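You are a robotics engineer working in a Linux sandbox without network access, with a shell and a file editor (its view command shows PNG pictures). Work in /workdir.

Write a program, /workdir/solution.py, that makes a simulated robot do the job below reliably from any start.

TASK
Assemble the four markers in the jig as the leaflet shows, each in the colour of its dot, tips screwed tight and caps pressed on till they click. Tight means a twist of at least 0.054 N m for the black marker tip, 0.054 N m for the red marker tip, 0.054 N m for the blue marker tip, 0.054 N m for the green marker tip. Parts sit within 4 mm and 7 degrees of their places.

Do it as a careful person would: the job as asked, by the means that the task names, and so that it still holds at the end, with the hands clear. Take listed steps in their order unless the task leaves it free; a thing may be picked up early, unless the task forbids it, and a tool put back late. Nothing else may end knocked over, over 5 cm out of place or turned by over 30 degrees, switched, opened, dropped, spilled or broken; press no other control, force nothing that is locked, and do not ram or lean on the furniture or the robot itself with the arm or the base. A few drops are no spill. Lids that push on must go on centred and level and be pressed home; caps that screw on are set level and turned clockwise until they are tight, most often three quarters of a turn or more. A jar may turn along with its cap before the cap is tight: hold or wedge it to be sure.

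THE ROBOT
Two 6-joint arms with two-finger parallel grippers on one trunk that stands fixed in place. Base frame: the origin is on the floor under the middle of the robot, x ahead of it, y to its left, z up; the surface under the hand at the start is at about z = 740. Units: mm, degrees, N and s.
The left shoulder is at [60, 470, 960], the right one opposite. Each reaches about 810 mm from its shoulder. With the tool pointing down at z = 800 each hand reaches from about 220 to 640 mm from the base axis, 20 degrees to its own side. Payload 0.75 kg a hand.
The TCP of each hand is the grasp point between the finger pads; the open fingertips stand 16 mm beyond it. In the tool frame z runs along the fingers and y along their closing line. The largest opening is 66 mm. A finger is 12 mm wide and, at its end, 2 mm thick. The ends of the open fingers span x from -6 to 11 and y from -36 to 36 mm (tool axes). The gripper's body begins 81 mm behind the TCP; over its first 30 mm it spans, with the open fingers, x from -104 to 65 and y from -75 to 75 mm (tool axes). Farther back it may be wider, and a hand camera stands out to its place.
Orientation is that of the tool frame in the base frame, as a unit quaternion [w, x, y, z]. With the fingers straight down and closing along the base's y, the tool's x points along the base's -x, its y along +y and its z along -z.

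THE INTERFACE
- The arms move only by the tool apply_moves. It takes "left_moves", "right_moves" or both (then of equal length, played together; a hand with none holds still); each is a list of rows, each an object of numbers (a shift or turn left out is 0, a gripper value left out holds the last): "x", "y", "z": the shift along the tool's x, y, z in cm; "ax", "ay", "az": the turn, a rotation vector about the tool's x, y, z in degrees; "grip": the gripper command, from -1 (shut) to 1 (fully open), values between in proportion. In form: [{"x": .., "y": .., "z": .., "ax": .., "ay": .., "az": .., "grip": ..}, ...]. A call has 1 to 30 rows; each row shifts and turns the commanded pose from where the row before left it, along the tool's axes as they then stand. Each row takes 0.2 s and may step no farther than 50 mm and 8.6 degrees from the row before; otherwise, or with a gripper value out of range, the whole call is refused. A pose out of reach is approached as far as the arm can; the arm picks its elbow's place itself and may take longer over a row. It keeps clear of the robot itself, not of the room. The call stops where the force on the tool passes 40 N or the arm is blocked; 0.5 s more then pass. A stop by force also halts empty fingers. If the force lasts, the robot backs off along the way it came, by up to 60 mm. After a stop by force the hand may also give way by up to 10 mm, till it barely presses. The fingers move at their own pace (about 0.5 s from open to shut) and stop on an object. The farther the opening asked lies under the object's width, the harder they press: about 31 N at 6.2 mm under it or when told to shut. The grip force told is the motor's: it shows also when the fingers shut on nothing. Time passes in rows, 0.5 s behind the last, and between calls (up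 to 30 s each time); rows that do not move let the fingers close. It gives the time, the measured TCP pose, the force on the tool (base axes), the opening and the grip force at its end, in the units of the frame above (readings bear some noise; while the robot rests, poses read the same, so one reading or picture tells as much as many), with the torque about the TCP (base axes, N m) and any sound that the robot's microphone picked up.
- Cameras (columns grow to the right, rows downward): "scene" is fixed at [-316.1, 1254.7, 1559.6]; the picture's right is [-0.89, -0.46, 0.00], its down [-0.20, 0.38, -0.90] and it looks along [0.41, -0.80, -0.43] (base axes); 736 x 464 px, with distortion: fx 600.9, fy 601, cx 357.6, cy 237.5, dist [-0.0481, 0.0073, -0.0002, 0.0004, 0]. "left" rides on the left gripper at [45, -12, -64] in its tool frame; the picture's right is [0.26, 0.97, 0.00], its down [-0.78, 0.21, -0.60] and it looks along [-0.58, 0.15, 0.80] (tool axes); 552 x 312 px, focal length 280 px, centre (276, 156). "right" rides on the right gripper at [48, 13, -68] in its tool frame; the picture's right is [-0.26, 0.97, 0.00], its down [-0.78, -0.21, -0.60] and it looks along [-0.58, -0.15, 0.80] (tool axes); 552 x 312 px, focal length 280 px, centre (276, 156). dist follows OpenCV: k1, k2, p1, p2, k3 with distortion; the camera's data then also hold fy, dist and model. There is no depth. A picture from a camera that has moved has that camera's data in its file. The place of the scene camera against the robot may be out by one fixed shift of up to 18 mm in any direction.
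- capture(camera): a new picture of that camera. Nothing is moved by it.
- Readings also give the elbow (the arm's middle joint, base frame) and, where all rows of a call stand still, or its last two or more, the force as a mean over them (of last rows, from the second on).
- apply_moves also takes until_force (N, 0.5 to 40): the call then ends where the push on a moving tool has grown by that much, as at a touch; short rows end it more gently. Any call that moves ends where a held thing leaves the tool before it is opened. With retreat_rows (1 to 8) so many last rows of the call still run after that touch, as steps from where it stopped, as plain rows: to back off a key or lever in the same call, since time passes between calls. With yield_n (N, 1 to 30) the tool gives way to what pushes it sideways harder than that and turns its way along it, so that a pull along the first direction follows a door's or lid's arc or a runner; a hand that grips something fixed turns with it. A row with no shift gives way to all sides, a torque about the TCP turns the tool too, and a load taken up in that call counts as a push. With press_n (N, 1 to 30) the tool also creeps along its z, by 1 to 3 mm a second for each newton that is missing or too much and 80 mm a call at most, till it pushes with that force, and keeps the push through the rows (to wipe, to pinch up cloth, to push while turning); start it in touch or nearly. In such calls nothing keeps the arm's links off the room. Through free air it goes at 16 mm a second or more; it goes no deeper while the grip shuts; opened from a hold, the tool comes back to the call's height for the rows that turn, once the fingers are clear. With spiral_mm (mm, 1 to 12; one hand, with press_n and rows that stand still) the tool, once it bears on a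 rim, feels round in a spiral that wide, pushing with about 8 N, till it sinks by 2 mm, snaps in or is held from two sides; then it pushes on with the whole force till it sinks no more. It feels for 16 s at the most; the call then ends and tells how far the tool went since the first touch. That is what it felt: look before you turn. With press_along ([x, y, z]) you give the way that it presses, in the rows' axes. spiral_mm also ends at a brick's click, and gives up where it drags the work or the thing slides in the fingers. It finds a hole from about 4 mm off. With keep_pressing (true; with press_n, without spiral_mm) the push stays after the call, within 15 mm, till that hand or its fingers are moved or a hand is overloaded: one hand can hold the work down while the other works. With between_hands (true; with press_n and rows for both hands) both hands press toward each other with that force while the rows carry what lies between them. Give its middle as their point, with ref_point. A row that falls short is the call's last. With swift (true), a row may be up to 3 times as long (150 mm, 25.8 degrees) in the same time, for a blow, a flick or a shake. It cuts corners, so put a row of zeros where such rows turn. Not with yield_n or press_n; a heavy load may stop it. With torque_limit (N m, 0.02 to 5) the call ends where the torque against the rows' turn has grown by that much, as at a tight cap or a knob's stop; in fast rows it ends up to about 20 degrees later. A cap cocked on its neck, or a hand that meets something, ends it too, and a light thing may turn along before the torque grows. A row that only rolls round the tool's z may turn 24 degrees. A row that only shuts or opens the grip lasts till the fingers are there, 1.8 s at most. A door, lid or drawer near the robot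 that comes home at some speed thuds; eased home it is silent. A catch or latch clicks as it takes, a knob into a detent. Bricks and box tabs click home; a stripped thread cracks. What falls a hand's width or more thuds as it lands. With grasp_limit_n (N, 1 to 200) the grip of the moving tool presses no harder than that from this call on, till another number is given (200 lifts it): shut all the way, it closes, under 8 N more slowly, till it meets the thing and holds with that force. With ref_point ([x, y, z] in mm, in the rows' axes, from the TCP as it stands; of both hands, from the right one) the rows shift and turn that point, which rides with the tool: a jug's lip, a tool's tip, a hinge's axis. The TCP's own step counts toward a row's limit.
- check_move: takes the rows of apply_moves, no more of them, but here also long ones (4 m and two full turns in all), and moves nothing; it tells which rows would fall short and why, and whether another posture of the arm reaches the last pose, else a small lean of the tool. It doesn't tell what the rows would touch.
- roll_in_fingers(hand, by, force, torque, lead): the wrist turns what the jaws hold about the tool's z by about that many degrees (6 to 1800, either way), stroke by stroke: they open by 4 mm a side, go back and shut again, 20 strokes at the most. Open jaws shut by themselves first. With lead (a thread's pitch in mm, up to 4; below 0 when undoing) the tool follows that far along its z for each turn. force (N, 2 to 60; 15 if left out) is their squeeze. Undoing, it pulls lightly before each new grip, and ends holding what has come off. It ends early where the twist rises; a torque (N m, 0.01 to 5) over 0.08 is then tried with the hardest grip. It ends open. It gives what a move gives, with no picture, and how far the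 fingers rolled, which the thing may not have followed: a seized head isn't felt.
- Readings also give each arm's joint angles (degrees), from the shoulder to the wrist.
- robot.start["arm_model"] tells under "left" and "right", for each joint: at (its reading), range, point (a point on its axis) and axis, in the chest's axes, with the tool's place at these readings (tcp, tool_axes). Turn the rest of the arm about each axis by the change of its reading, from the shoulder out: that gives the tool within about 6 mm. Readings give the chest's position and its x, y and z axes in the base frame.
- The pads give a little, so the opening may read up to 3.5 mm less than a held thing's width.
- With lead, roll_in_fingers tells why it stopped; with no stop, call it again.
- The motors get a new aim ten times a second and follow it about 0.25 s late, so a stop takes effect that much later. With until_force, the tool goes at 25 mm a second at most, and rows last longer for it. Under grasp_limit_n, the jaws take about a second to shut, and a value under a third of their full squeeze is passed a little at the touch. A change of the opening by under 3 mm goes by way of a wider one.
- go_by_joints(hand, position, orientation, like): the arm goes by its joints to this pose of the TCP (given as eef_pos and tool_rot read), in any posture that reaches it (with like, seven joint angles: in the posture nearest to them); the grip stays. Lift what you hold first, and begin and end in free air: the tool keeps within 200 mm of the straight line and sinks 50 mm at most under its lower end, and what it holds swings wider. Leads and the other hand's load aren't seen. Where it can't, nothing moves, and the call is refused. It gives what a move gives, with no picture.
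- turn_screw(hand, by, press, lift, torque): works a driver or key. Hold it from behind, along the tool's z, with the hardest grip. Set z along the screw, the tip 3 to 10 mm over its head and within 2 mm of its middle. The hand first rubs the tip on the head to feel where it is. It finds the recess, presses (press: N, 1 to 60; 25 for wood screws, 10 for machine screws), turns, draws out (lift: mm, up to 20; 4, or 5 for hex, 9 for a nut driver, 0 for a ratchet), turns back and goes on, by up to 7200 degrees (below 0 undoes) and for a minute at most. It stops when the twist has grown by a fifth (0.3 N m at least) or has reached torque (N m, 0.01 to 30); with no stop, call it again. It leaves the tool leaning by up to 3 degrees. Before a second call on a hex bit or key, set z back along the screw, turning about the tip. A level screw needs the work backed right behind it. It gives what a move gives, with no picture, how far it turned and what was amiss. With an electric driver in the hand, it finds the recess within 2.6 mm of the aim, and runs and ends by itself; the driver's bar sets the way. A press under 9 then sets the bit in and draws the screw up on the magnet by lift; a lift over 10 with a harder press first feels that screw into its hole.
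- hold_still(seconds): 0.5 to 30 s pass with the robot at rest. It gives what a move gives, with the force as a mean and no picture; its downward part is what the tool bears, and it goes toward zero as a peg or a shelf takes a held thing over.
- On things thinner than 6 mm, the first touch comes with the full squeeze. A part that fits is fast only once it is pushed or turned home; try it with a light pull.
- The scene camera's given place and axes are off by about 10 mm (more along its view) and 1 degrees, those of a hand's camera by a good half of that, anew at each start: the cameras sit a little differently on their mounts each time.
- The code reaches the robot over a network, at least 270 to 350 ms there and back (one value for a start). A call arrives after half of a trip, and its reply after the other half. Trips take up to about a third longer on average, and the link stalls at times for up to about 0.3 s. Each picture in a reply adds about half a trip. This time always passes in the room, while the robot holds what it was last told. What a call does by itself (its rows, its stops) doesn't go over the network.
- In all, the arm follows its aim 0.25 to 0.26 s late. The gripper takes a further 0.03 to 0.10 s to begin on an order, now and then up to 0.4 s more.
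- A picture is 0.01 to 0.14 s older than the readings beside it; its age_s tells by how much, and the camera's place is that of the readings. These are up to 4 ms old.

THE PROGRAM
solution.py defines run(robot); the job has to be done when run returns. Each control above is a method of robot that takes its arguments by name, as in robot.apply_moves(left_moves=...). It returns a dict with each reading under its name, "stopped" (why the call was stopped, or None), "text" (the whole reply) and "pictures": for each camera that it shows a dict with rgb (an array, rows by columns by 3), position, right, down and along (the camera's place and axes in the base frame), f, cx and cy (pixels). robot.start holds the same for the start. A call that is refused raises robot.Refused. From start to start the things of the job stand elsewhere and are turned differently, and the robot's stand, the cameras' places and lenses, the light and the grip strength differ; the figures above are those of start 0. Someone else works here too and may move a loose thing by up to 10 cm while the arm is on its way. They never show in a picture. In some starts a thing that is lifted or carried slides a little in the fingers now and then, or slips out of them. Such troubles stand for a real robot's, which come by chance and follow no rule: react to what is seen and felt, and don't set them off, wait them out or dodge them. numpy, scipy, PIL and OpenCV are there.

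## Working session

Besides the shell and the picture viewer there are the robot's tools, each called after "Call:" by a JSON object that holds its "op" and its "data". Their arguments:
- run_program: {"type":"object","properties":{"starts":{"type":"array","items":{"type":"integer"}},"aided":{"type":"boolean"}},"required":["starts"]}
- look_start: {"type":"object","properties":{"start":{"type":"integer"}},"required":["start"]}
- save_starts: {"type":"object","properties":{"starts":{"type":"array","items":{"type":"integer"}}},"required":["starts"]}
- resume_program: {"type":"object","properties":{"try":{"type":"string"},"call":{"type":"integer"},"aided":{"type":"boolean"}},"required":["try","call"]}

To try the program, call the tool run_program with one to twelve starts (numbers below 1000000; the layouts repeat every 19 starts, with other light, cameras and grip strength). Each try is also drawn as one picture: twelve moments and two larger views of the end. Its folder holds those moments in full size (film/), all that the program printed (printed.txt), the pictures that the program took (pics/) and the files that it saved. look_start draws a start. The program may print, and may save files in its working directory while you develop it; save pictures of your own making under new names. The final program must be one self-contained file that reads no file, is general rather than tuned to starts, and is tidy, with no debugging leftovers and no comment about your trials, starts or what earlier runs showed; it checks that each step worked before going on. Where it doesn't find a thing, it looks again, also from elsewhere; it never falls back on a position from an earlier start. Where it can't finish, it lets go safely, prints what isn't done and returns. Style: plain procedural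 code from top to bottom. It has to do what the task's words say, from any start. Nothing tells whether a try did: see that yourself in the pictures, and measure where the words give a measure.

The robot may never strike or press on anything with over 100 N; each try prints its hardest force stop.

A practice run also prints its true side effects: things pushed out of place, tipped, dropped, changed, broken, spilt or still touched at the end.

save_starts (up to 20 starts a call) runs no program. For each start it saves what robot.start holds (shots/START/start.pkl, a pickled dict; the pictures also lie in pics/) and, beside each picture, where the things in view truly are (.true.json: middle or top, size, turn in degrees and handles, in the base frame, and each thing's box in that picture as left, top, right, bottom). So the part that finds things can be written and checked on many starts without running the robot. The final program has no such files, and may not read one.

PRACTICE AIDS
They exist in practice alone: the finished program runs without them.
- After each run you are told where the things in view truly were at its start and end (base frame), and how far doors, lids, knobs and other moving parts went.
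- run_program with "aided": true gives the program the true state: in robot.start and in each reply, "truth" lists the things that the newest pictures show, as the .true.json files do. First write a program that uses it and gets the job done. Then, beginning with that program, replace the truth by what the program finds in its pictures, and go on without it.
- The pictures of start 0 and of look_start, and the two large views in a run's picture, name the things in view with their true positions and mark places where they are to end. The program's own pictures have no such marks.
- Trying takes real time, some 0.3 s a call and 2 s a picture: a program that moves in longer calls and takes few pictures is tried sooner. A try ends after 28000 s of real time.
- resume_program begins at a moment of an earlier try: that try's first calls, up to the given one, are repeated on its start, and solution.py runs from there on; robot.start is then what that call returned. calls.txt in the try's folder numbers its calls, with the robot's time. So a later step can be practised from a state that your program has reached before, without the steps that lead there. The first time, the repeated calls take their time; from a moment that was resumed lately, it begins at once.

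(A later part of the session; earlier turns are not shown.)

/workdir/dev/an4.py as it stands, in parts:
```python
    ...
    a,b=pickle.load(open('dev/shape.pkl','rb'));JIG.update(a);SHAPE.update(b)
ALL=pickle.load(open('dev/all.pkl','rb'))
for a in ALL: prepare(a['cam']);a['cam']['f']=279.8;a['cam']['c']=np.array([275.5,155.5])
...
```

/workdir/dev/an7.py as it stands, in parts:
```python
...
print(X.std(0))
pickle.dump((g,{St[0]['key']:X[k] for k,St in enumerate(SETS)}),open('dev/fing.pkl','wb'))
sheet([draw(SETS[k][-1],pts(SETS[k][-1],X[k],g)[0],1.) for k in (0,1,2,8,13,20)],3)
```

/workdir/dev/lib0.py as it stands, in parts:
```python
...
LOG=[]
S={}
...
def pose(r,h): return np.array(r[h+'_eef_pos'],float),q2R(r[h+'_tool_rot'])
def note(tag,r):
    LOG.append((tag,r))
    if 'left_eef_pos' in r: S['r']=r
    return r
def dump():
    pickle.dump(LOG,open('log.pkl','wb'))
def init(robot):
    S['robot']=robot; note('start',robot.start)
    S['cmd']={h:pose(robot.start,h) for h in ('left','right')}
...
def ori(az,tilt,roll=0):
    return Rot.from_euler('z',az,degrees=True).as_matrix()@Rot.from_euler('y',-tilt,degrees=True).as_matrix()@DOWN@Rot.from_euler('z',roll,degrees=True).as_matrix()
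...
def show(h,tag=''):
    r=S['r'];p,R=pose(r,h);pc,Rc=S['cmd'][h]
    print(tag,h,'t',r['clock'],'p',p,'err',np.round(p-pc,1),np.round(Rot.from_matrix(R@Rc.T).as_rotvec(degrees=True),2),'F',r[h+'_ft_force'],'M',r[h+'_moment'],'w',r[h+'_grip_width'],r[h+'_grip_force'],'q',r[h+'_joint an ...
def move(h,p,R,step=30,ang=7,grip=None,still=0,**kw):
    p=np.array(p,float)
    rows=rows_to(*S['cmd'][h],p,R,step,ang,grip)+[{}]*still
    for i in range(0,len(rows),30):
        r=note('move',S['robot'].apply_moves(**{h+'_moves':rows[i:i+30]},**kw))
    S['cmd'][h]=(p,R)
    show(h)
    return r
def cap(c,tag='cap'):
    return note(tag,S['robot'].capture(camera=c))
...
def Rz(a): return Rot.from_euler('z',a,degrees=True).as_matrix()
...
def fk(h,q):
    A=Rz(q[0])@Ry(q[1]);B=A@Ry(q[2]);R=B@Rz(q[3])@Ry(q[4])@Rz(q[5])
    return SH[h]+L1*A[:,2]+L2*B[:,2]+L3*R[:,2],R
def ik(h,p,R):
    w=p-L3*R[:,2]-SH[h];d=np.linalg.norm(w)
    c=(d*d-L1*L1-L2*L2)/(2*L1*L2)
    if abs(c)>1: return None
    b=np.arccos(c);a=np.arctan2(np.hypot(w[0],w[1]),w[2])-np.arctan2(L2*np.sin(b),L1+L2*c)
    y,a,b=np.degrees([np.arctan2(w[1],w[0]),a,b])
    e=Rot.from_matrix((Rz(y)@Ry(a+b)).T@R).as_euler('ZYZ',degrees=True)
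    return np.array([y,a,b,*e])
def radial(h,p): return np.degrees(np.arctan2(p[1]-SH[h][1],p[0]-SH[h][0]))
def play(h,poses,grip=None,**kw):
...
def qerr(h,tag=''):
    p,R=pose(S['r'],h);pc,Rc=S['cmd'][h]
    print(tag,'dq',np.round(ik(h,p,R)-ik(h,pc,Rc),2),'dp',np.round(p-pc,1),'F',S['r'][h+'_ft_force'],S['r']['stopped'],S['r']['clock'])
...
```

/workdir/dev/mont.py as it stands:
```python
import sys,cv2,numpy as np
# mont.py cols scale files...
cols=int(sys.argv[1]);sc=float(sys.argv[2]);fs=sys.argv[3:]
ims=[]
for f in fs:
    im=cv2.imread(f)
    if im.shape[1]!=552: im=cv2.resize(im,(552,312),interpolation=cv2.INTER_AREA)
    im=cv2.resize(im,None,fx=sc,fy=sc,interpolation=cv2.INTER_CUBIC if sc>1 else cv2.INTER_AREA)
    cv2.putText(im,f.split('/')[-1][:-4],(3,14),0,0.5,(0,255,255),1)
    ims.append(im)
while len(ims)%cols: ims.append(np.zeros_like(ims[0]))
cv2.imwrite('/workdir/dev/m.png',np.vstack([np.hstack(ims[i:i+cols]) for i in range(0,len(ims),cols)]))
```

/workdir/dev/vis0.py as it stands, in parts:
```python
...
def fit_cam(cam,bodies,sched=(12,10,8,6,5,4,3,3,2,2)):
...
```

View /workdir/dev/m.png

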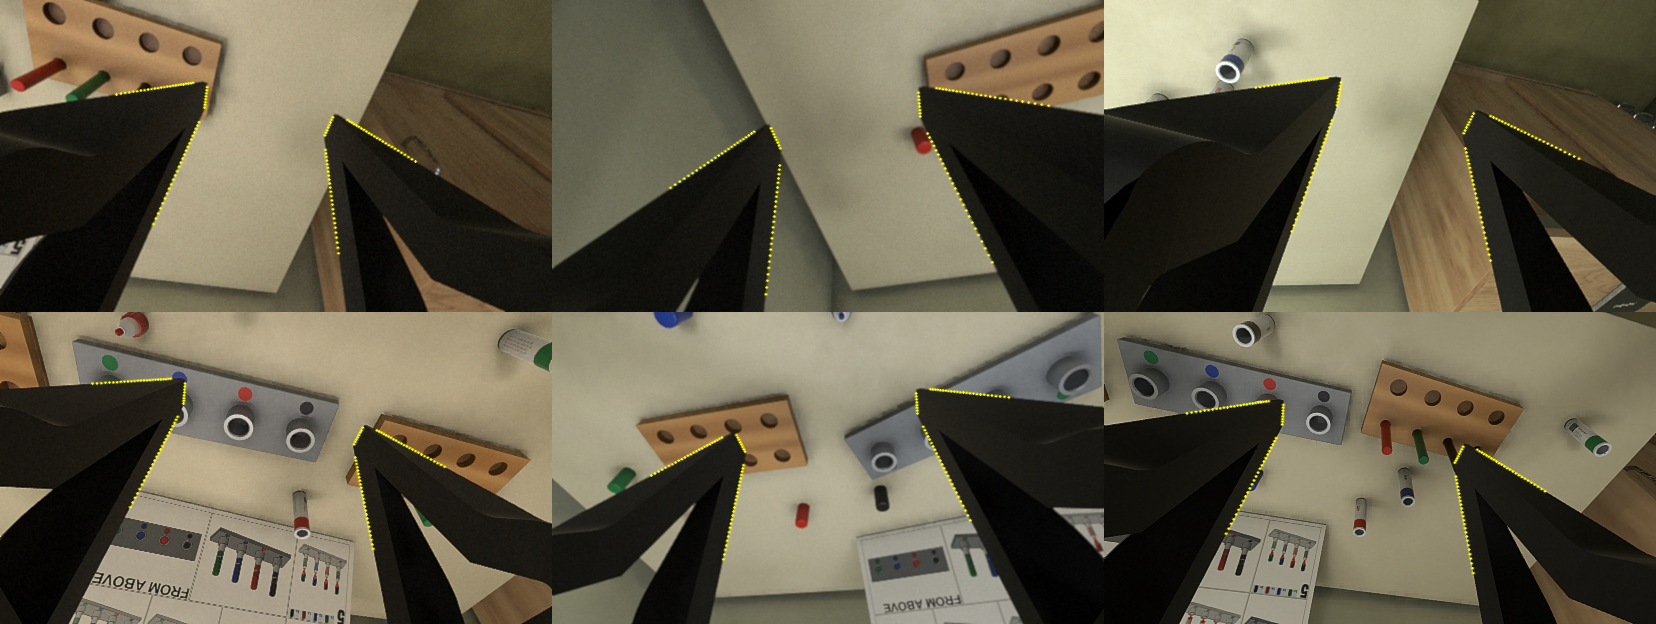

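```bash
cd /workdir; cat dev/lib0.py > solution.py; cat >> solution.py <<'E'
import sys
np.set_printoptions(suppress=True,linewidth=200,precision=2)
BAND=np.array([.2,1.35,.45,.4,.4,.35]);MID=np.array([0,.4,0,0,0,0])
def qm(h): return ik(h,*pose(S['r'],h))
def goff(h,p,R,tag,wait=2,k=1.):
    q1=ik(h,p,R);q0=qm(h);p0,R0=pose(S['r'],h)
    n=int(np.linalg.norm(p-p0)/12)+1
    lead=k*BAND*np.clip((q1-q0)/.15,-1,1)
    play(h,[fk(h,q0+(q1-q0)*(i+1)/n-MID+lead) for i in range(n)]+[fk(h,q1-MID+lead)]*wait+[fk(h,q1-MID)])
    print(tag,'from',q0-q1,'dq',qm(h)-q1,'dp',(pose(S['r'],h)[0]-p)@Rz(q1[0]),S['r'][h+'_ft_force'])
def run(robot):
    init(robot);so=sys.stdout;sys.stdout=open('out.txt','w')
    rng=np.random.default_rng(0)
    try:
        move('left',[330,400,1000],ori(-10,0))
        h='right'
        p=np.array([420,-90,900.]);R=ori(radial(h,p),5)
        goff(h,p,R,'go');goff(h,p,R,'fix');q1=ik(h,p,R)
        for i in range(8):
            note('m',robot.apply_moves(right_moves=[{}]*(1 if i<4 else 10)));print('still',qm(h)-q1,(pose(S['r'],h)[0]-p)@Rz(q1[0]),S['r'][h+'_ft_force'])
        for i in range(4):
            note('m',robot.hold_still(seconds=1));print('hold',qm(h)-q1,(pose(S['r'],h)[0]-p)@Rz(q1[0]),S['r'][h+'_ft_force'])
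        for t in range(6):
            d=rng.normal(size=3);d*=25/np.linalg.norm(d)
            goff(h,p+d,R,'go ');goff(h,p+d,R,'fix');goff(h,p+d,R,'fix')
        p=np.array([350,-60,850.]);R=ori(radial(h,p),0)
        goff(h,p,R,'go');play(h,[S['cmd'][h]]*3,grip=-1)
        p[2]=775;goff(h,p,R,'go')
        for z in (760,750,740,730,720,710,700,690,680,700,720,740,760,780):
            p=np.array([350,-60,z*1.]);play(h,[((p+S['cmd'][h][0])/2,R)]+[(p,R)]*3);qerr(h,str(z));print(S['r'][h+'_moment'])
            if S['r']['stopped']: break
    finally:
        dump();sys.stdout.close();sys.stdout=so
E
```

```text
(no output)
```

Call:
{"op": "run_program", "data": {"starts": [3], "aided": true}}

```text
start 3: the program ran to its end; ended at 79 s after 40 calls; force stops 1, the hardest at 40 N; side effects: none; picture: runs/006_start3/film.png
truly, at the start (base frame, mm): marker jig middle [450.0, 10.0, 761.0], turned -90.0 degrees; black band barrel middle [591.0, 342.0, 779.0], turned 47.0 degrees; black ink core middle [433.0, 349.0, 789.0], turned -94.0 degrees; red band barrel middle [476.0, 374.0, 779.0], turned -110.0 degrees; red ink core middle [427.0, 245.0, 789.0], turned -94.0 degrees; blue band barrel middle [348.0, 178.0, 779.0], turned 29.0 degrees; blue ink core middle [436.0, 401.0, 789.0], turned -94.0 degrees; green band barrel middle [581.0, 281.0, 779.0], turned -43.0 degrees; green ink core middle [430.0, 297.0, 789.0], turned -94.0 degrees; black marker tip middle [551.0, -379.0, 766.0], turned 30.0 degrees; black marker cap middle [536.0, 37.0, 760.0], turned 141.0 degrees; red marker tip middle [283.0, -275.0, 766.0], turned 48.0 degrees; red marker cap middle [509.0, -425.0, 760.0], turned -19.0 degrees; blue marker tip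 middle [300.0, -326.0, 766.0], turned 117.0 degrees; blue marker cap middle [286.0, -216.0, 760.0], turned -20.0 degrees; green marker tip middle [350.0, -170.0, 766.0], turned 40.0 degrees
truly, at the end (base frame, mm): marker jig middle [450.0, 10.0, 761.0], turned -90.0 degrees; black band barrel middle [591.0, 342.0, 779.0], turned 47.0 degrees; black ink core middle [433.0, 349.0, 789.0], turned -94.0 degrees; red band barrel middle [476.0, 374.0, 779.0], turned -110.0 degrees; red ink core middle [427.0, 245.0, 789.0], turned -94.0 degrees; blue band barrel middle [348.0, 178.0, 779.0], turned 29.0 degrees; blue ink core middle [436.0, 401.0, 789.0], turned -94.0 degrees; green band barrel middle [581.0, 281.0, 779.0], turned -43.0 degrees; green ink core middle [430.0, 297.0, 789.0], turned -94.0 degrees; black marker tip middle [551.0, -379.0, 766.0], turned 30.0 degrees; black marker cap middle [536.0, 37.0, 760.0], turned 141.0 degrees; red marker tip middle [283.0, -275.0, 766.0], turned 48.0 degrees; blue marker tip middle [300.0, -326.0, 766.0], turned 117.0 degrees; blue marker cap middle [286.0, -216.0, 760.0], turned -20.0 degrees; green marker tip middle [350.0, -170.0, 766.0], turned 40.0 degrees; green marker cap middle [315.0, -52.0, 760.0], turned 74.0 degrees
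```

```bash
cd /workdir; cat runs/006*/out.txt
```

```text
 left t 2.5 p [332.7 397.1 998.1] err [ 2.7 -2.9 -1.9] [-0.68  0.17  0.24] F [8.5, -2.3, 1.4] M [-0.1, -0.26, -0.01] w 66.0 0.1 q [14.5, -13.0, 0.0, 116.1, 0.7, 77.0, 4.5] None []
go from [  3.58 -26.68   9.98   0.22  22.33  50.02] dq [ 0.06  0.4  -0.   -0.04 -0.12 -0.09] dp [ 0.01  0.42 -3.6 ] [-0.7, -1.1, -1.5]
fix from [ 0.06  0.4  -0.   -0.04 -0.12 -0.09] dq [ 0.    0.18  0.    0.13 -0.1   0.2 ] dp [ 0.15  0.42 -1.6 ] [-2.0, -2.1, -0.8]
still [-0.    0.23 -0.12  0.13 -0.02  0.2 ] [ 0.44  0.41 -1.4 ] [-1.7, -1.9, 0.0]
still [ 0.03  0.16 -0.02  0.08 -0.16  0.24] [ 0.51  0.48 -1.3 ] [-1.2, -2.0, 0.4]
still [ 0.03  0.2  -0.11  0.07 -0.11  0.25] [ 0.72  0.55 -1.2 ] [-1.0, -2.5, 0.1]
still [ 0.02  0.19 -0.13  0.08 -0.08  0.24] [ 0.72  0.41 -1.  ] [-0.7, -0.8, 0.8]
still [ 0.03  0.23 -0.26  0.07  0.01  0.25] [ 1.    0.54 -0.7 ] [0.2, -1.2, -0.2]
still [ 0.04  0.27 -0.35  0.07  0.06  0.26] [ 1.22  0.6  -0.6 ] [-0.8, 0.3, 0.1]
still [ 0.02  0.21 -0.23  0.14 -0.16  0.18] [ 1.43  0.67 -0.6 ] [0.0, 0.0, -0.8]
still [ 0.03  0.24 -0.32  0.14 -0.11  0.18] [ 1.65  0.73 -0.5 ] [-0.1, -0.3, -0.3]
hold [ 0.03  0.24 -0.33  0.14 -0.09  0.18] [ 1.65  0.73 -0.4 ] [0.1, 0.6, 0.0]
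hold [ 0.06  0.18 -0.22  0.09 -0.25  0.22] [ 1.72  0.8  -0.4 ] [0.6, 0.8, 0.8]
hold [ 0.05  0.19 -0.26  0.1  -0.22  0.11] [ 1.79  0.73 -0.3 ] [-0.5, 0.3, -0.4]
hold [ 0.05  0.21 -0.28  0.1  -0.21  0.12] [ 1.86  0.8  -0.3 ] [0.1, 0.3, -0.2]
go  from [ 0.83  1.46  2.26  0.02 -4.    0.91] dq [ 0.06  0.21 -0.19 -0.1   0.4  -0.19] dp [-0.68  0.21 -1.04] [2.5, 2.2, -0.3]
fix from [ 0.06  0.21 -0.19 -0.1   0.4  -0.19] dq [ 0.01  0.01 -0.02  0.17  0.19  0.06] dp [-0.6   0.7  -0.04] [-5.0, -6.0, -3.5]
fix from [ 0.01  0.01 -0.02  0.17  0.19  0.06] dq [ 0.11 -0.04 -0.17 -0.38 -0.01  0.03] dp [ 0.8  -0.31  1.26] [-4.9, -5.9, -3.1]
go  from [ 1.3   1.89 -5.47 -0.49  3.36  1.26] dq [ 0.04  0.34 -0.43  0.18  0.28 -0.18] dp [ 0.8   0.97 -0.81] [-2.6, -2.2, -1.3]
fix from [ 0.04  0.34 -0.43  0.18  0.28 -0.18] dq [ 0.    0.31 -0.43  0.25  0.16 -0.08] dp [ 1.23  0.83 -0.51] [-2.9, -2.5, -1.3]
fix from [ 0.    0.31 -0.43  0.25  0.16 -0.08] dq [ 0.06  0.32 -0.48  0.04  0.03  0.04] dp [ 1.94  0.69 -0.31] [-0.5, -0.3, -1.1]
go  from [-1.45 -8.34 10.05  0.18 -1.84 -1.52] dq [ 0.13  0.38  0.02 -0.04 -0.13 -0.03] dp [-0.12  1.04 -3.7 ] [2.1, 3.6, -0.1]
fix from [ 0.13  0.38  0.02 -0.04 -0.13 -0.03] dq [-0.11  0.37 -0.49  0.25  0.16 -0.09] dp [ 1.27 -0.25 -0.9 ] [-1.4, -1.5, -1.3]
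fix from [-0.11  0.37 -0.49  0.25  0.16 -0.09] dq [ 0.07  0.3  -0.03 -0.03 -0.25  0.17] dp [ 0.65  0.54 -2.6 ] [3.9, 3.9, 1.1]
go  from [ -1.42  10.49 -15.76   0.11   5.29  -1.36] dq [ 0.13  0.54 -0.65 -0.27  0.23  0.31] dp [ 1.97  0.28 -1.33] [2.8, 2.4, 1.5]
fix from [ 0.13  0.54 -0.65 -0.27  0.23  0.31] dq [ 0.1   0.28 -0.23  0.26 -0.02 -0.27] dp [ 0.97  1.67 -1.23] [0.0, 0.1, -1.2]
fix from [ 0.1   0.28 -0.23  0.26 -0.02 -0.27] dq [ 0.1   0.13  0.01  0.01 -0.01  0.19] dp [-0.13  0.94 -1.13] [-0.2, 0.0, -1.1]
go  from [-0.57 -2.03  1.17  0.08  0.98 -0.51] dq [ 0.14 -0.    0.42 -0.33 -0.15  0.46] dp [-1.67  0.17 -2.13] [-1.0, 0.0, -2.1]
fix from [ 0.14 -0.    0.42 -0.33 -0.15  0.46] dq [ 0.06  0.08 -0.18  0.23  0.64  0.21] dp [-1.4   1.22  0.07] [3.9, 5.5, 1.0]
fix from [ 0.06  0.08 -0.18  0.23  0.64  0.21] dq [ 0.02  0.02 -0.02 -0.07 -0.08 -0.22] dp [ 0.37 -0.02 -0.03] [4.3, 4.5, 1.0]
go  from [ 1.24  1.57 -1.96 -0.18  0.31  1.03] dq [ 0.01  0.01  0.2   0.1  -0.23 -0.19] dp [-0.24  0.39 -1.01] [-0.4, -0.1, -1.2]
fix from [ 0.01  0.01  0.2   0.1  -0.23 -0.19] dq [-0.04  0.02 -0.31 -0.2   0.51  0.12] dp [-0.14 -1.03  1.29] [-1.2, -2.1, -0.3]
fix from [-0.04  0.02 -0.31 -0.2   0.51  0.12] dq [-0.    0.04 -0.16 -0.02  0.13 -0.16] dp [ 0.32 -0.06  0.39] [2.2, 1.5, -0.2]
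go from [-7.7  -6.66  3.26 -0.06 -1.57  0.34] dq [-0.02  0.4   0.3  -0.16 -0.23  0.01] dp [-1.62 -0.66 -4.9 ] [-0.6, 1.7, -0.3]
go from [-0.05 -6.72 -2.42 -0.22  9.51 -0.01] dq [-0.03  0.74 -0.28  0.01  0.06 -0.23] dp [-0.83 -0.22 -5.2 ] [-3.6, -4.3, -2.0]
760 dq [-0.01 -0.27 -0.26 -0.12  0.58 -0.14] dp [0.7 0.2 3.5] F [-4.6, -8.0, 3.0] None 73.9
[-0.16, 0.18, -0.04]
750 dq [-0.02 -0.61 -0.44 -0.12  1.1  -0.14] dp [1.1 0.7 7.2] F [-8.1, -9.2, 7.9] None 75.6
[-0.04, 0.08, 0.01]
740 dq [-0.04 -1.79 -0.3  -0.06  1.99 -0.2 ] dp [ 1.4  1.  17. ] F [-10.4, -15.2, 24.0] None 77.2
[-0.28, 0.25, 0.05]
730 dq [-0.2  -3.03 -0.22 -0.37  3.15 -0.18] dp [ 3.4 -0.1 27.5] F [1.0, 0.3, 0.2] stopped in row 3 (right hand): the force on the tool passed its limit at 40 N (the readings are from after the stop); the commanded pose is now the measured one 78.5
[-0.22, 0.07, 0.07]
```

```bash
cd /workdir; cat dev/lib0.py > solution.py; cat >> solution.py <<'E'
import sys
def run(robot):
    init(robot)
    rng=np.random.default_rng(0)
    try:
        play('left',[(np.array([330,400,1000.]),ori(-10,0))])
        h='right'
        p=np.array([420,-90,900.]);R=ori(radial(h,p),5);q=ik(h,p,R)
        play(h,[(p,R)]*8)
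        for j,st in ((0,.12),(1,.5),(2,.25),(4,.25),(3,.25)):
            for k in [1,2,3,4,5,6,5,4,3,2,1,0,-1,-2,-3,-4,-5,-6,-5,-4,-3,-2,-1,0,1,2,0]:
                play(h,[fk(h,q+np.eye(6)[j]*k*st)]*1)
    finally:
        dump()
E
cat > dev/an8.py <<'E'
from vis0 import *
L=pickle.load(open(sys.argv[1],'rb'));rows=[]
for i,(t,r) in enumerate(L):
    if t=='cmd' and r[0]=='right':
        h,pc,Rc=r;m=L[i-1][1];j=np.array(m[h+'_joint angles'])[[0,1,3,4,5,6]]
        rows.append(np.r_[ik(h,pc,Rc),ik(h,*pose(m,h)),j,fk(h,j)[0]-pose(m,h)[0],np.array(m[h+'_ft_force'])@Rz(j[0]),pose(m,h)[0]@Rz(46.5)])
A=np.array(rows);print((A[:,12:18]-A[:,6:12]).mean(0),(A[:,12:18]-A[:,6:12]).std(0),A[:,18:21].mean(0),A[:,18:21].std(0))
q0=A[0,:6]
im=np.full((1000,1400,3),255,np.uint8)
for j in range(8):
    y0=60+j*120;sc=[60,18,35,35,35,35,4,8][j]
    cv2.line(im,(0,y0),(1400,y0),(200,200,200));cv2.putText(im,f'{j} unit={sc}px',(0,y0-30),0,.5,(0,0,0))
    for v,c in (((A[:,j]-q0[j],(0,0,255)),(A[:,12+j]-q0[j],(255,0,0))) if j<6 else ((A[:,21],(255,0,0)),) if j==6 else ((A[:,22],(0,160,0)),(A[:,23],(0,0,0)))):
        P=np.c_[np.arange(len(A))*10+20,y0-v*sc].astype(np.int32);cv2.polylines(im,[P],False,c)
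        for p in P: cv2.circle(im,tuple(p),2,c,-1)
cv2.imwrite('dev/m.png',im)
E
```

```text
(no output)
```

Call:
{"op": "run_program", "data": {"starts": [3], "aided": true}}

```text
start 3: the program ran to its end; ended at 148 s after 137 calls; force stops 0; side effects: none; picture: runs/007_start3/film.png
truly, at the start (base frame, mm): marker jig middle [450.0, 10.0, 761.0], turned -90.0 degrees; black band barrel middle [591.0, 342.0, 779.0], turned 47.0 degrees; black ink core middle [433.0, 349.0, 789.0], turned -94.0 degrees; red band barrel middle [476.0, 374.0, 779.0], turned -110.0 degrees; red ink core middle [427.0, 245.0, 789.0], turned -94.0 degrees; blue band barrel middle [348.0, 178.0, 779.0], turned 29.0 degrees; blue ink core middle [436.0, 401.0, 789.0], turned -94.0 degrees; green band barrel middle [581.0, 281.0, 779.0], turned -43.0 degrees; green ink core middle [430.0, 297.0, 789.0], turned -94.0 degrees; black marker tip middle [551.0, -379.0, 766.0], turned 30.0 degrees; black marker cap middle [536.0, 37.0, 760.0], turned 141.0 degrees; red marker tip middle [283.0, -275.0, 766.0], turned 48.0 degrees; red marker cap middle [509.0, -425.0, 760.0], turned -19.0 degrees; blue marker tip middle [300.0, -326.0, 766.0], turned 117.0 degrees; blue marker cap middle [286.0, -216.0, 760.0], turned -20.0 degrees; green marker tip middle [350.0, -170.0, 766.0], turned 40.0 degrees
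truly, at the end (base frame, mm): marker jig middle [450.0, 10.0, 761.0], turned -90.0 degrees; black band barrel middle [591.0, 342.0, 779.0], turned 47.0 degrees; black ink core middle [433.0, 349.0, 789.0], turned -94.0 degrees; red band barrel middle [476.0, 374.0, 779.0], turned -110.0 degrees; red ink core middle [427.0, 245.0, 789.0], turned -94.0 degrees; blue band barrel middle [348.0, 178.0, 779.0], turned 29.0 degrees; blue ink core middle [436.0, 401.0, 789.0], turned -94.0 degrees; green band barrel middle [581.0, 281.0, 779.0], turned -43.0 degrees; green ink core middle [430.0, 297.0, 789.0], turned -94.0 degrees; black marker tip middle [551.0, -379.0, 766.0], turned 30.0 degrees; black marker cap middle [536.0, 37.0, 760.0], turned 141.0 degrees; red marker tip middle [283.0, -275.0, 766.0], turned 48.0 degrees; red marker cap middle [509.0, -425.0, 760.0], turned -19.0 degrees; blue marker tip middle [300.0, -326.0, 766.0], turned 117.0 degrees; blue marker cap middle [286.0, -216.0, 760.0], turned -20.0 degrees; green marker tip middle [350.0, -170.0, 766.0], turned 40.0 degrees
```

```bash
cd /workdir; python3 dev/an8.py runs/007*/log.pkl
```

```text
[  0.01 -11.18  11.18  -0.01   0.06  -0.03] [0.04 0.05 0.08 0.06 0.09 0.07] [-31.65 -33.37  38.13] [0.42 0.43 0.58]
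```

View /workdir/dev/m.png

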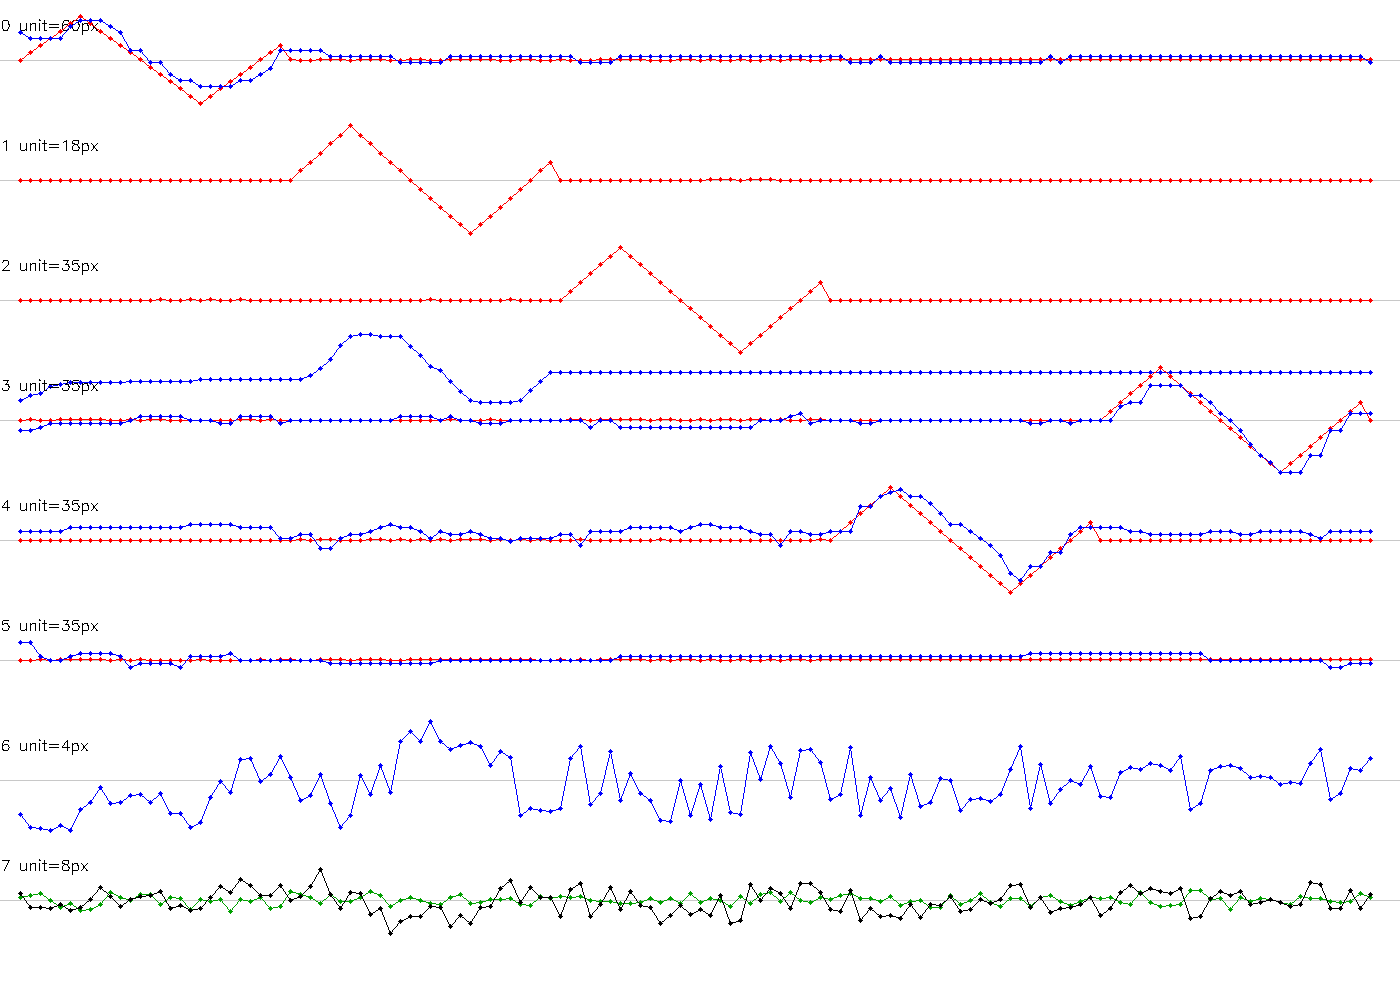

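```bash
cd /workdir; sed -i "s/\[\[0,1,3,4,5,6\]\]/[[0,1,3,4,5,6]]+[0,11.18,-11.18,0,0,0]/" dev/an8.py; python3 dev/an8.py runs/007*/log.pkl; python3 - <<'E'
import pickle,numpy as np
for s in (0,3,7):
    m=pickle.load(open(f'/workdir/shots/{s}/start.pkl','rb'))
    for h in ('left','right'):
        a=m['arm_model'][h];P=np.array(a['point']);u=P[3]-P[1];f=P[5]-P[3];t=np.array(a['tcp'])-P[5]
        print(np.linalg.norm(u),np.linalg.norm(f),np.linalg.norm(t),np.degrees(np.arctan2(np.hypot(*u[:2]),u[2]))-a['at'][1],np.degrees(np.arctan2(np.hypot(*f[:2]),f[2]))-a['at'][1]-a['at'][3],t@np.array(a['tool_axes']).T, np.array(a['tcp'])-m[h+'_eef_pos'])
E
```

```text
[ 0.01 -0.    0.   -0.01  0.06 -0.03] [0.04 0.05 0.08 0.06 0.09 0.07] [-0.18 -0.11 -0.01] [0.27 0.29 0.3 ]
305.8612920916931 300.00083333217594 199.81724149832516 11.230468361513672 -0.012687329399398095 [6.1440000e-02 4.2130000e-02 1.9981356e+02] [ 0.0e+00 -1.0e-01 -9.6e+02]
305.86040933733153 299.99709998598325 199.71114140177556 11.23010392315906 0.003806372978857553 [ 1.4546000e-01 -1.6580000e-02  1.9972088e+02] [-1.000e-01 -1.000e-01 -9.601e+02]
305.87490907232 300.00236665733155 199.81286244884234 11.229558040857867 0.00040270046086732236 [ 1.0310000e-01 -3.7000000e-04  1.9980487e+02] [ 0.0e+00 -2.0e-01 -9.6e+02]
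305.8357402266779 300.0231324414836 199.8108355420196 11.221224667652052 -0.01899873229648108 [1.043600e-01 2.880000e-03 1.998208e+02] [-2.000e-01  0.000e+00 -9.601e+02]
305.8542626807742 300.0834217346903 199.71374514539556 11.212382317662303 0.003624465974453983 [8.5430000e-02 3.8770000e-02 1.9970646e+02] [   0.     0.  -959.9]
305.8571398545406 299.98148276185316 199.81463910334494 11.234603689094898 -0.0004811268310760397 [1.2507000e-01 3.9000000e-04 1.9980855e+02] [   0.     0.  -959.8]
```

View /workdir/dev/m.png

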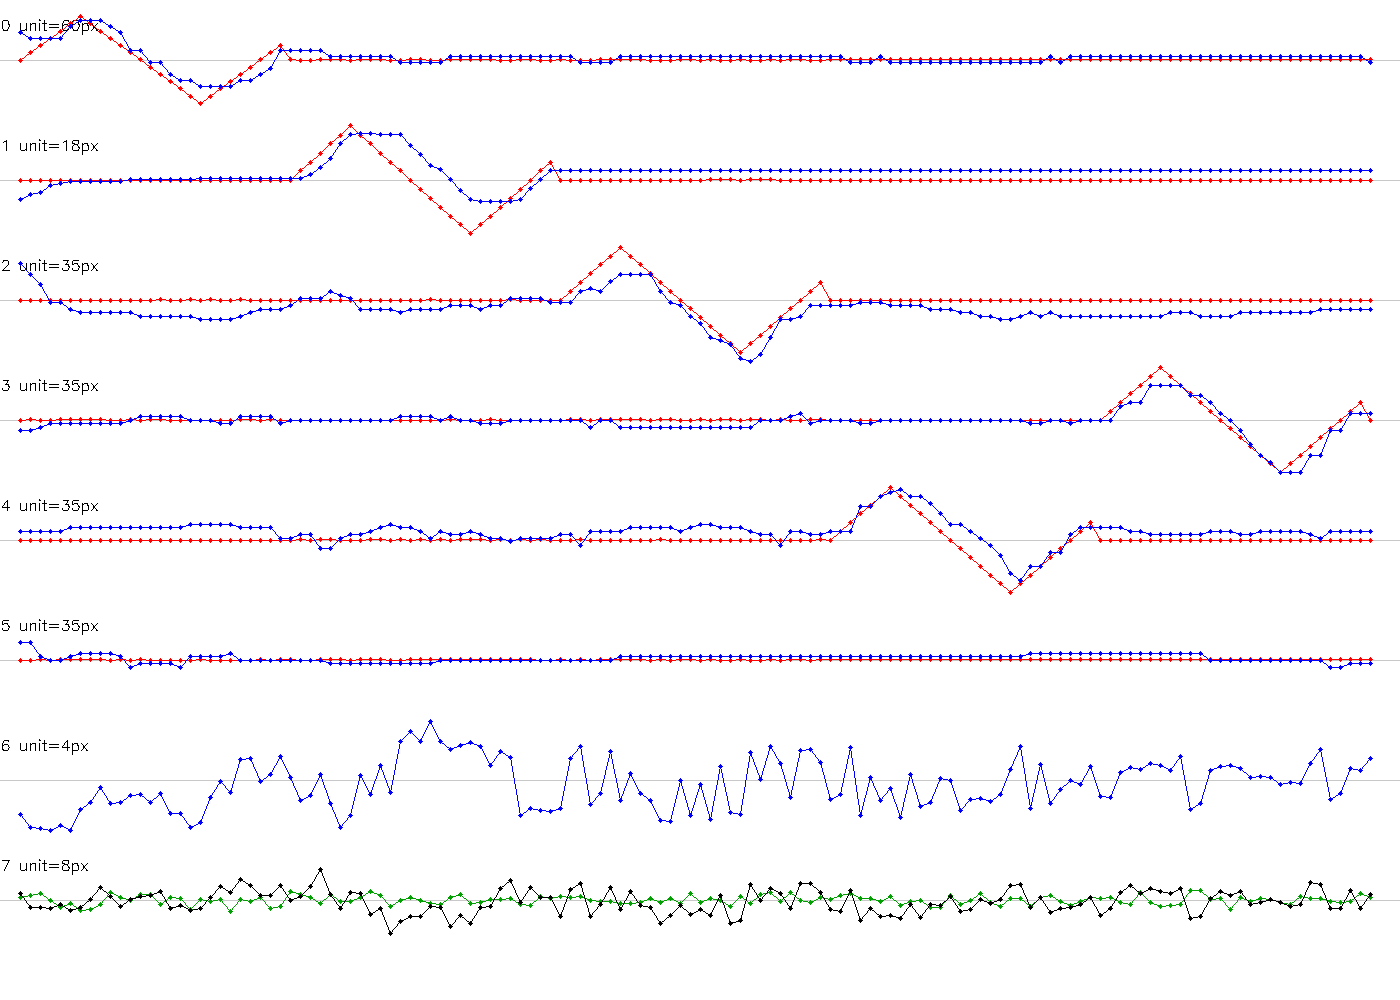

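```bash
cd /workdir; cat > dev/an9.py <<'E'
from vis0 import *
from scipy.optimize import least_squares
ALL=pickle.load(open('dev/all.pkl','rb'));g,FX=pickle.load(open('dev/fing.pkl','rb'))
keys=sorted({(a['s'],a['h']) for a in ALL});DD={}
for key in keys:
    h=key[1];D=DD[key]=[]
    for a in [a for a in ALL if (a['s'],a['h'])==key and a['q']>.65]:
        c=a['cam'];mp,mR=a['mount'];R=c['R0']@mR.T;p=c['p0']-R@mp;q=ik(h,p,R)
        c['f']=279.8;c['c']=np.array([275.5,155.5]);E=fit_cam(c,a['B'],(3,2,2))
        C=np.linalg.inv(E['H'])*1.5**2
        if np.sqrt(np.diag(C)[:3].sum())>4: continue
        D.append((q,c,np.linalg.cholesky(np.linalg.inv(C+np.diag([.3**2]*3+[np.radians(.1)**2]*3))).T,mp,mR))
def res(x,key,off):
    out=[];h=key[1]
    for q,c,W,mp,mR in DD[key]:
        p,R=fk(h,q+x[6:12]);p=p+x[12:15];pc=p+R@(mp+x[:3]);Rc=R@Rot.from_rotvec(x[3:6],degrees=True).as_matrix()@mR
        out.append(W@np.r_[c['p']-pc,Rot.from_matrix(c['R']@Rc.T).as_rotvec()])
    return np.r_[np.ravel(out),(x[:6]-FX[key]-off)/[3,3,3,.5,.5,.3],x[6:]/np.array([8]*6+[5]*3)]
CAL={}
for key in keys:
    r=least_squares(res,np.zeros(15),args=(key,np.array([0,0,-1.2,0,0,0])))
    print(key,round(r.cost),len(DD[key]),(r.x[:6]-FX[key]).round(1),r.x[6:].round(2));CAL[key]=r.x.round(2).tolist()
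open('dev/cal.py','w').write('CAL='+repr(CAL)+'\n')
E
python3 dev/an9.py
cat > dev/lib1.py <<'E'
import sys
np.set_printoptions(suppress=True,linewidth=200,precision=1)
BAND=np.array([.18,1.15,.35,.33,.3,.3]);MID=np.array([0,.6,-.2,0,.15,0])
def qm(h):
    j=np.array(S['r'][h+'_joint angles'])[[0,1,3,4,5,6]]+[0,11.22,-11.22,0,0,0]
    return j*([-1,1,1,-1,1,-1] if h=='left' else 1)
def cal(h): return np.array(CAL[(S['s'],h)])
def where(h):
    p,R=fk(h,qm(h)+cal(h)[6:12]);return p+cal(h)[12:]+pose(S['r'],h)[0]-fk(h,qm(h))[0],R
def qof(h,p,R): return ik(h,p-cal(h)[12:],R)-cal(h)[6:12]
def tell(h,tag,p=None):
    r=S['r'];P,R=where(h)
    extra={k:v for k,v in r.items() if k not in S['robot'].start and 'joints allow' not in k}
    print(tag,h,r['clock'],'p',P,'err',None if p is None else (P-p),'F',r[h+'_ft_force'],'M',r[h+'_moment'],'w',r[h+'_grip_width'],r[h+'_grip_force'],r['stopped'] or '',extra or '')
def resync(h): S['cmd'][h]=pose(S['r'],h)
def glide(h,p,R,step=25,grip=None,tag='',wait=2,**kw):
    p=np.array(p,float);p0,R0=where(h);rv=Rot.from_matrix(R@R0.T).as_rotvec()
    n=int(max(np.linalg.norm(p-p0)/step,np.degrees(np.linalg.norm(rv))/6))+1
    q=qm(h);P=[]
    for i in range(1,n+1):
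        q1=qof(h,p0+(p-p0)*i/n,Rot.from_rotvec(rv*i/n).as_matrix()@R0)
        lead=BAND*np.clip((q1-q)*min(n,4)/.15,-1,1);q=q1;P.append(fk(h,q-MID+lead))
    r=play(h,P+[P[-1]]*wait+[fk(h,q-MID)],grip=grip,**kw)
    if r['stopped']: resync(h)
    if tag or r['stopped']: tell(h,tag,p)
    return r
def settle(h,p,R,tol=.8):
    for i in range(6):
        e=where(h)[0]-p
        if np.hypot(*e[:2])<tol and abs(e[2])<2.5: break
        glide(h,p,R)
    tell(h,f'settled {i}',p)
def grip(h,g,**kw):
    note('grip',S['robot'].apply_moves(**{h+'_moves':[{'grip':g}]},**kw));tell(h,'grip')
def truth(name,show=True):
    for t,r in LOG[::-1]:
        if isinstance(r,dict):
            for th in r.get('truth',[]):
                if th['name']==name:
                    if show: print('   truth',name,th['centre'],'yaw',th['yaw'],'tilt',th['tilt'],th['foot_top_z'])
                    return np.array([*th['centre'][:2],th['foot_top_z'][0]])
Z=np.array([0,0,1.]);PAD=np.array([2.5,0,8.])
def pick(h,name,gz,tilt):
    o=truth(name);R=ori(radial(h,o),tilt);p=o+Z*gz-R@PAD
    glide(h,[p[0],p[1],940],R,grip=.4);glide(h,p+35*Z,R,12);cap(h);glide(h,p,R,8);settle(h,p,R);cap(h)
    grip(h,-1);P,R2=where(h);cap(h)
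    foot=(o-P)@R2;foot[1]=0;ax=Z@R2;ax[1]=0
    glide(h,[p[0],p[1],950],R,12,tag='lift');cap(h);truth(name)
    return foot
def start(robot,s):
    init(robot);S['s']=s;S['so']=sys.stdout;sys.stdout=open('out.txt','w')
def end():
    import traceback;traceback.print_exc(file=sys.stdout);dump();sys.stdout.close();sys.stdout=S['so']
E
cat dev/lib0.py dev/cal.py dev/lib1.py > solution.py; cat >> solution.py <<'E'
def put(h,name,foot,xy,zrim,depth,tilt):
    R=ori(radial(h,xy),tilt);p=np.array([*xy,zrim])-R@foot
    glide(h,[p[0],p[1],950],R);glide(h,p+8*Z,R,10);settle(h,p+8*Z,R);cap(h);cap('right');truth(name)
    for d in depth:
        glide(h,p-d*Z,R,4,tag=f'down {d}');cap('right');truth(name)
    grip(h,.2);glide(h,[p[0],p[1],950],R,10);cap('right');truth(name);truth('marker jig')
def run(robot):
    start(robot,3)
    try:
        glide('right',[400,0,900],ori(60,25))
        f=pick('left','black band barrel',64,0);put('left','black band barrel',f,(450,122.5),782,[7,18,28,34],0)
        f=pick('left','black ink core',78,0);put('left','black ink core',f,(450,122.5),truth('black band barrel')[2]+78,[7,30,60],0)
    finally:
        end()
E
```

```text
(3, 'left') 91 18 [-1.4  0.6 -1.2  0.4  0.1 -0. ] [-0.55  0.16 -0.04  1.55  1.49 -0.16  3.97 -1.44  1.9 ]
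(3, 'right') 82 19 [ 0.8 -0.8 -0.2 -0.1 -0.3  0. ] [ 0.95  0.29 -0.1  -2.72  0.55  3.73  2.44  1.14  1.19]
(7, 'left') 147 15 [ 1.  -0.5 -4.7 -0.6 -0.1 -0. ] [-3.02  0.85  0.05  8.88 -0.46 -4.34  1.54 -5.68  0.02]
(7, 'right') 61 19 [ 0.3 -0.4  0.2 -0.  -0.2  0. ] [ 0.29 -0.02 -0.54 -0.28 -0.62 -0.79 -4.73 -1.18 -0.93]
(15, 'left') 76 21 [ 0.9 -1.  -1.9  0.1 -0.   0. ] [-0.04  0.33 -0.01  0.16  0.25  1.92  1.98  0.36  1.42]
(15, 'right') 106 19 [ 0.5 -0.6  0.8 -0.2 -0.1  0. ] [-0.07 -0.45  0.6   0.61 -0.76 -3.88  0.15 -0.18  1.93]
```

Call:
{"op": "run_program", "data": {"starts": [3], "aided": true}}

```text
start 3: the program ran to its end; ended at 109 s after 64 calls; force stops 0; side effects: none; picture: runs/008_start3/film.png
truly, at the start (base frame, mm): marker jig middle [450.0, 10.0, 761.0], turned -90.0 degrees; black band barrel middle [591.0, 342.0, 779.0], turned 47.0 degrees; black ink core middle [433.0, 349.0, 789.0], turned -94.0 degrees; red band barrel middle [476.0, 374.0, 779.0], turned -110.0 degrees; red ink core middle [427.0, 245.0, 789.0], turned -94.0 degrees; blue band barrel middle [348.0, 178.0, 779.0], turned 29.0 degrees; blue ink core middle [436.0, 401.0, 789.0], turned -94.0 degrees; green band barrel middle [581.0, 281.0, 779.0], turned -43.0 degrees; green ink core middle [430.0, 297.0, 789.0], turned -94.0 degrees; black marker tip middle [551.0, -379.0, 766.0], turned 30.0 degrees; black marker cap middle [536.0, 37.0, 760.0], turned 141.0 degrees; red marker tip middle [283.0, -275.0, 766.0], turned 48.0 degrees; red marker cap middle [509.0, -425.0, 760.0], turned -19.0 degrees; blue marker tip middle [300.0, -326.0, 766.0], turned 117.0 degrees; blue marker cap middle [286.0, -216.0, 760.0], turned -20.0 degrees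; green marker tip middle [350.0, -170.0, 766.0], turned 40.0 degrees
truly, at the end (base frame, mm): marker jig middle [450.0, 10.0, 761.0], turned -90.0 degrees; black band barrel middle [450.0, 123.0, 795.0], turned 20.0 degrees; black ink core middle [451.0, 123.0, 803.0], turned -118.0 degrees; red band barrel middle [476.0, 374.0, 779.0], turned -110.0 degrees; red ink core middle [426.0, 245.0, 789.0], turned -93.0 degrees; blue band barrel middle [348.0, 178.0, 779.0], turned 29.0 degrees; blue ink core middle [435.0, 401.0, 789.0], turned -93.0 degrees; green band barrel middle [581.0, 281.0, 779.0], turned -43.0 degrees; green ink core middle [429.0, 297.0, 789.0], turned -93.0 degrees; black marker tip middle [551.0, -379.0, 766.0], turned 30.0 degrees; black marker cap middle [536.0, 37.0, 760.0], turned 141.0 degrees; red marker tip middle [283.0, -275.0, 766.0], turned 48.0 degrees; red marker cap middle [509.0, -425.0, 760.0], turned -19.0 degrees; blue marker tip middle [300.0, -326.0, 766.0], turned 117.0 degrees; blue marker cap middle [286.0, -216.0, 760.0], turned -20.0 degrees; green marker tip middle [350.0, -170.0, 766.0], turned 40.0 degrees
```

```bash
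cd /workdir; cat runs/008*/out.txt; python3 dev/mont.py 4 0.75 $(ls runs/008*/pics/*.png | tail -n +4)
```

```text
   truth black band barrel [591.0, 342.0, 779.0] yaw 47.0 tilt 0 [740.0, 818.0]
settled 5 left 23.3 p [593.4 339.6 810.6] err [-0.1 -1.8 -1.4] F [10.1, -2.5, 0.0] M [0.06, 0.25, 0.0] w 46.0 0.1  
grip left 25.6 p [592.3 339.  810.4] err None F [-4.6, 1.2, 0.3] M [0.01, -0.2, 0.04] w 21.0 23.9  {'left_mean force': [-5.63, 1.22, -0.45], 'right_mean force': [0.99, 1.2, -0.5]}
lift left 30.0 p [592.3 340.5 946.1] err [-1.1 -0.9 -3.9] F [10.7, -2.7, 3.2] M [0.11, 0.23, 0.02] w 21.0 23.8  
   truth black band barrel [590.0, 341.0, 915.0] yaw 47.0 tilt 0 [876.0, 954.0]
settled 5 left 45.7 p [450.6 121.6 859.5] err [-0.6  0.2 -0.9] F [-2.6, 2.0, -1.2] M [-0.17, -0.14, 0.05] w 21.0 23.8  
   truth black band barrel [450.0, 123.0, 829.0] yaw 18.0 tilt 0 [790.0, 868.0]
down 7 left 49.0 p [450.3 121.7 843.8] err [-1.   0.3 -1.5] F [-5.1, 3.5, -2.0] M [-0.25, -0.26, -0.03] w 21.0 24.0  
   truth black band barrel [450.0, 123.0, 813.0] yaw 18.0 tilt 1 [774.0, 852.0]
down 18 left 51.6 p [451.1 121.5 834.2] err [-0.2  0.1 -0.1] F [-6.3, 4.2, -1.4] M [0.01, -0.02, -0.01] w 21.0 24.1  
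   truth black band barrel [450.0, 122.0, 804.0] yaw 18.0 tilt 0 [764.0, 843.0]
down 28 left 54.2 p [452.  121.1 825.8] err [ 0.7 -0.3  1.5] F [5.6, -5.4, 4.0] M [0.19, 0.13, 0.01] w 21.0 24.1  
   truth black band barrel [451.0, 122.0, 795.0] yaw 18.0 tilt 1 [756.0, 834.0]
down 34 left 56.5 p [452.1 120.6 825.5] err [ 0.9 -0.8  7.1] F [6.6, -5.5, 8.1] M [0.27, 0.31, -0.03] w 21.0 24.6  
   truth black band barrel [451.0, 122.0, 795.0] yaw 19.0 tilt 1 [756.0, 834.0]
grip left 58.2 p [452.2 120.8 823.8] err None F [5.7, -5.6, 1.1] M [0.17, 0.23, 0.05] w 40.0 0.1  {'left_mean force': [5.86, -5.3, 2.45], 'right_mean force': [0.67, 0.43, -0.2]}
   truth black band barrel [450.0, 123.0, 795.0] yaw 19.0 tilt 0 [756.0, 834.0]
   truth marker jig [450.0, 10.0, 761.0] yaw -90.0 tilt 0 [740.0, 782.0]
   truth black ink core [433.0, 349.0, 789.0] yaw -94.0 tilt 0 [746.0, 832.0]
settled 5 left 81.7 p [434.1 346.7 831.8] err [-1.3 -1.5 -0.2] F [1.9, -0.5, -2.3] M [-0.06, 0.05, 0.0] w 46.0 0.0  
grip left 83.4 p [435.2 345.9 831.8] err None F [6.6, -2.3, 0.6] M [0.13, 0.32, -0.05] w 12.8 24.1  {'left_mean force': [4.65, -1.83, -0.07], 'right_mean force': [0.39, 0.18, -0.3]}
lift left 87.5 p [434.8 349.5 949.9] err [-0.6  1.2 -0.1] F [-3.6, 0.7, -2.5] M [0.01, -0.16, -0.01] w 12.8 24.0  
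   truth black ink core [433.0, 351.0, 908.0] yaw -94.0 tilt 1 [864.0, 951.0]
   truth black band barrel [450.0, 123.0, 795.0] yaw 19.0 tilt 0 [756.0, 834.0]
settled 0 left 93.4 p [452.1 119.7 926.2] err [-0.6 -0.4 -1.5] F [-4.4, 3.6, -2.3] M [-0.24, -0.11, 0.04] w 12.8 24.0  
   truth black ink core [451.0, 123.0, 884.0] yaw -117.0 tilt 1 [841.0, 927.0]
down 7 left 96.7 p [453.5 119.5 911.2] err [ 0.7 -0.6 -1.5] F [5.4, -4.2, 0.9] M [0.21, 0.16, 0.0] w 12.8 24.3  
   truth black ink core [452.0, 122.0, 869.0] yaw -117.0 tilt 1 [826.0, 913.0]
down 30 left 100.0 p [451.2 121.  888.3] err [-1.5  0.9 -1.4] F [0.7, 0.2, -0.9] M [0.02, 0.02, 0.01] w 12.8 24.1  
   truth black ink core [449.0, 124.0, 847.0] yaw -117.0 tilt 1 [804.0, 890.0]
down 60 left 103.5 p [452.3 120.3 859.2] err [-0.4  0.2 -0.5] F [-3.8, 2.8, -2.0] M [-0.22, -0.16, 0.02] w 12.6 24.0  
   truth black ink core [450.0, 123.0, 817.0] yaw -117.0 tilt 1 [774.0, 860.0]
grip left 105.3 p [452.5 120.1 858.9] err None F [8.7, -7.1, 0.9] M [0.21, 0.2, -0.03] w 39.6 0.0  {'left_mean force': [8.07, -7.06, 0.4], 'right_mean force': [0.4, 0.48, -0.01]}
   truth black ink core [451.0, 123.0, 803.0] yaw -118.0 tilt 0 [760.0, 846.0]
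   truth marker jig [450.0, 10.0, 761.0] yaw -90.0 tilt 0 [740.0, 782.0]
NoneType: None
```

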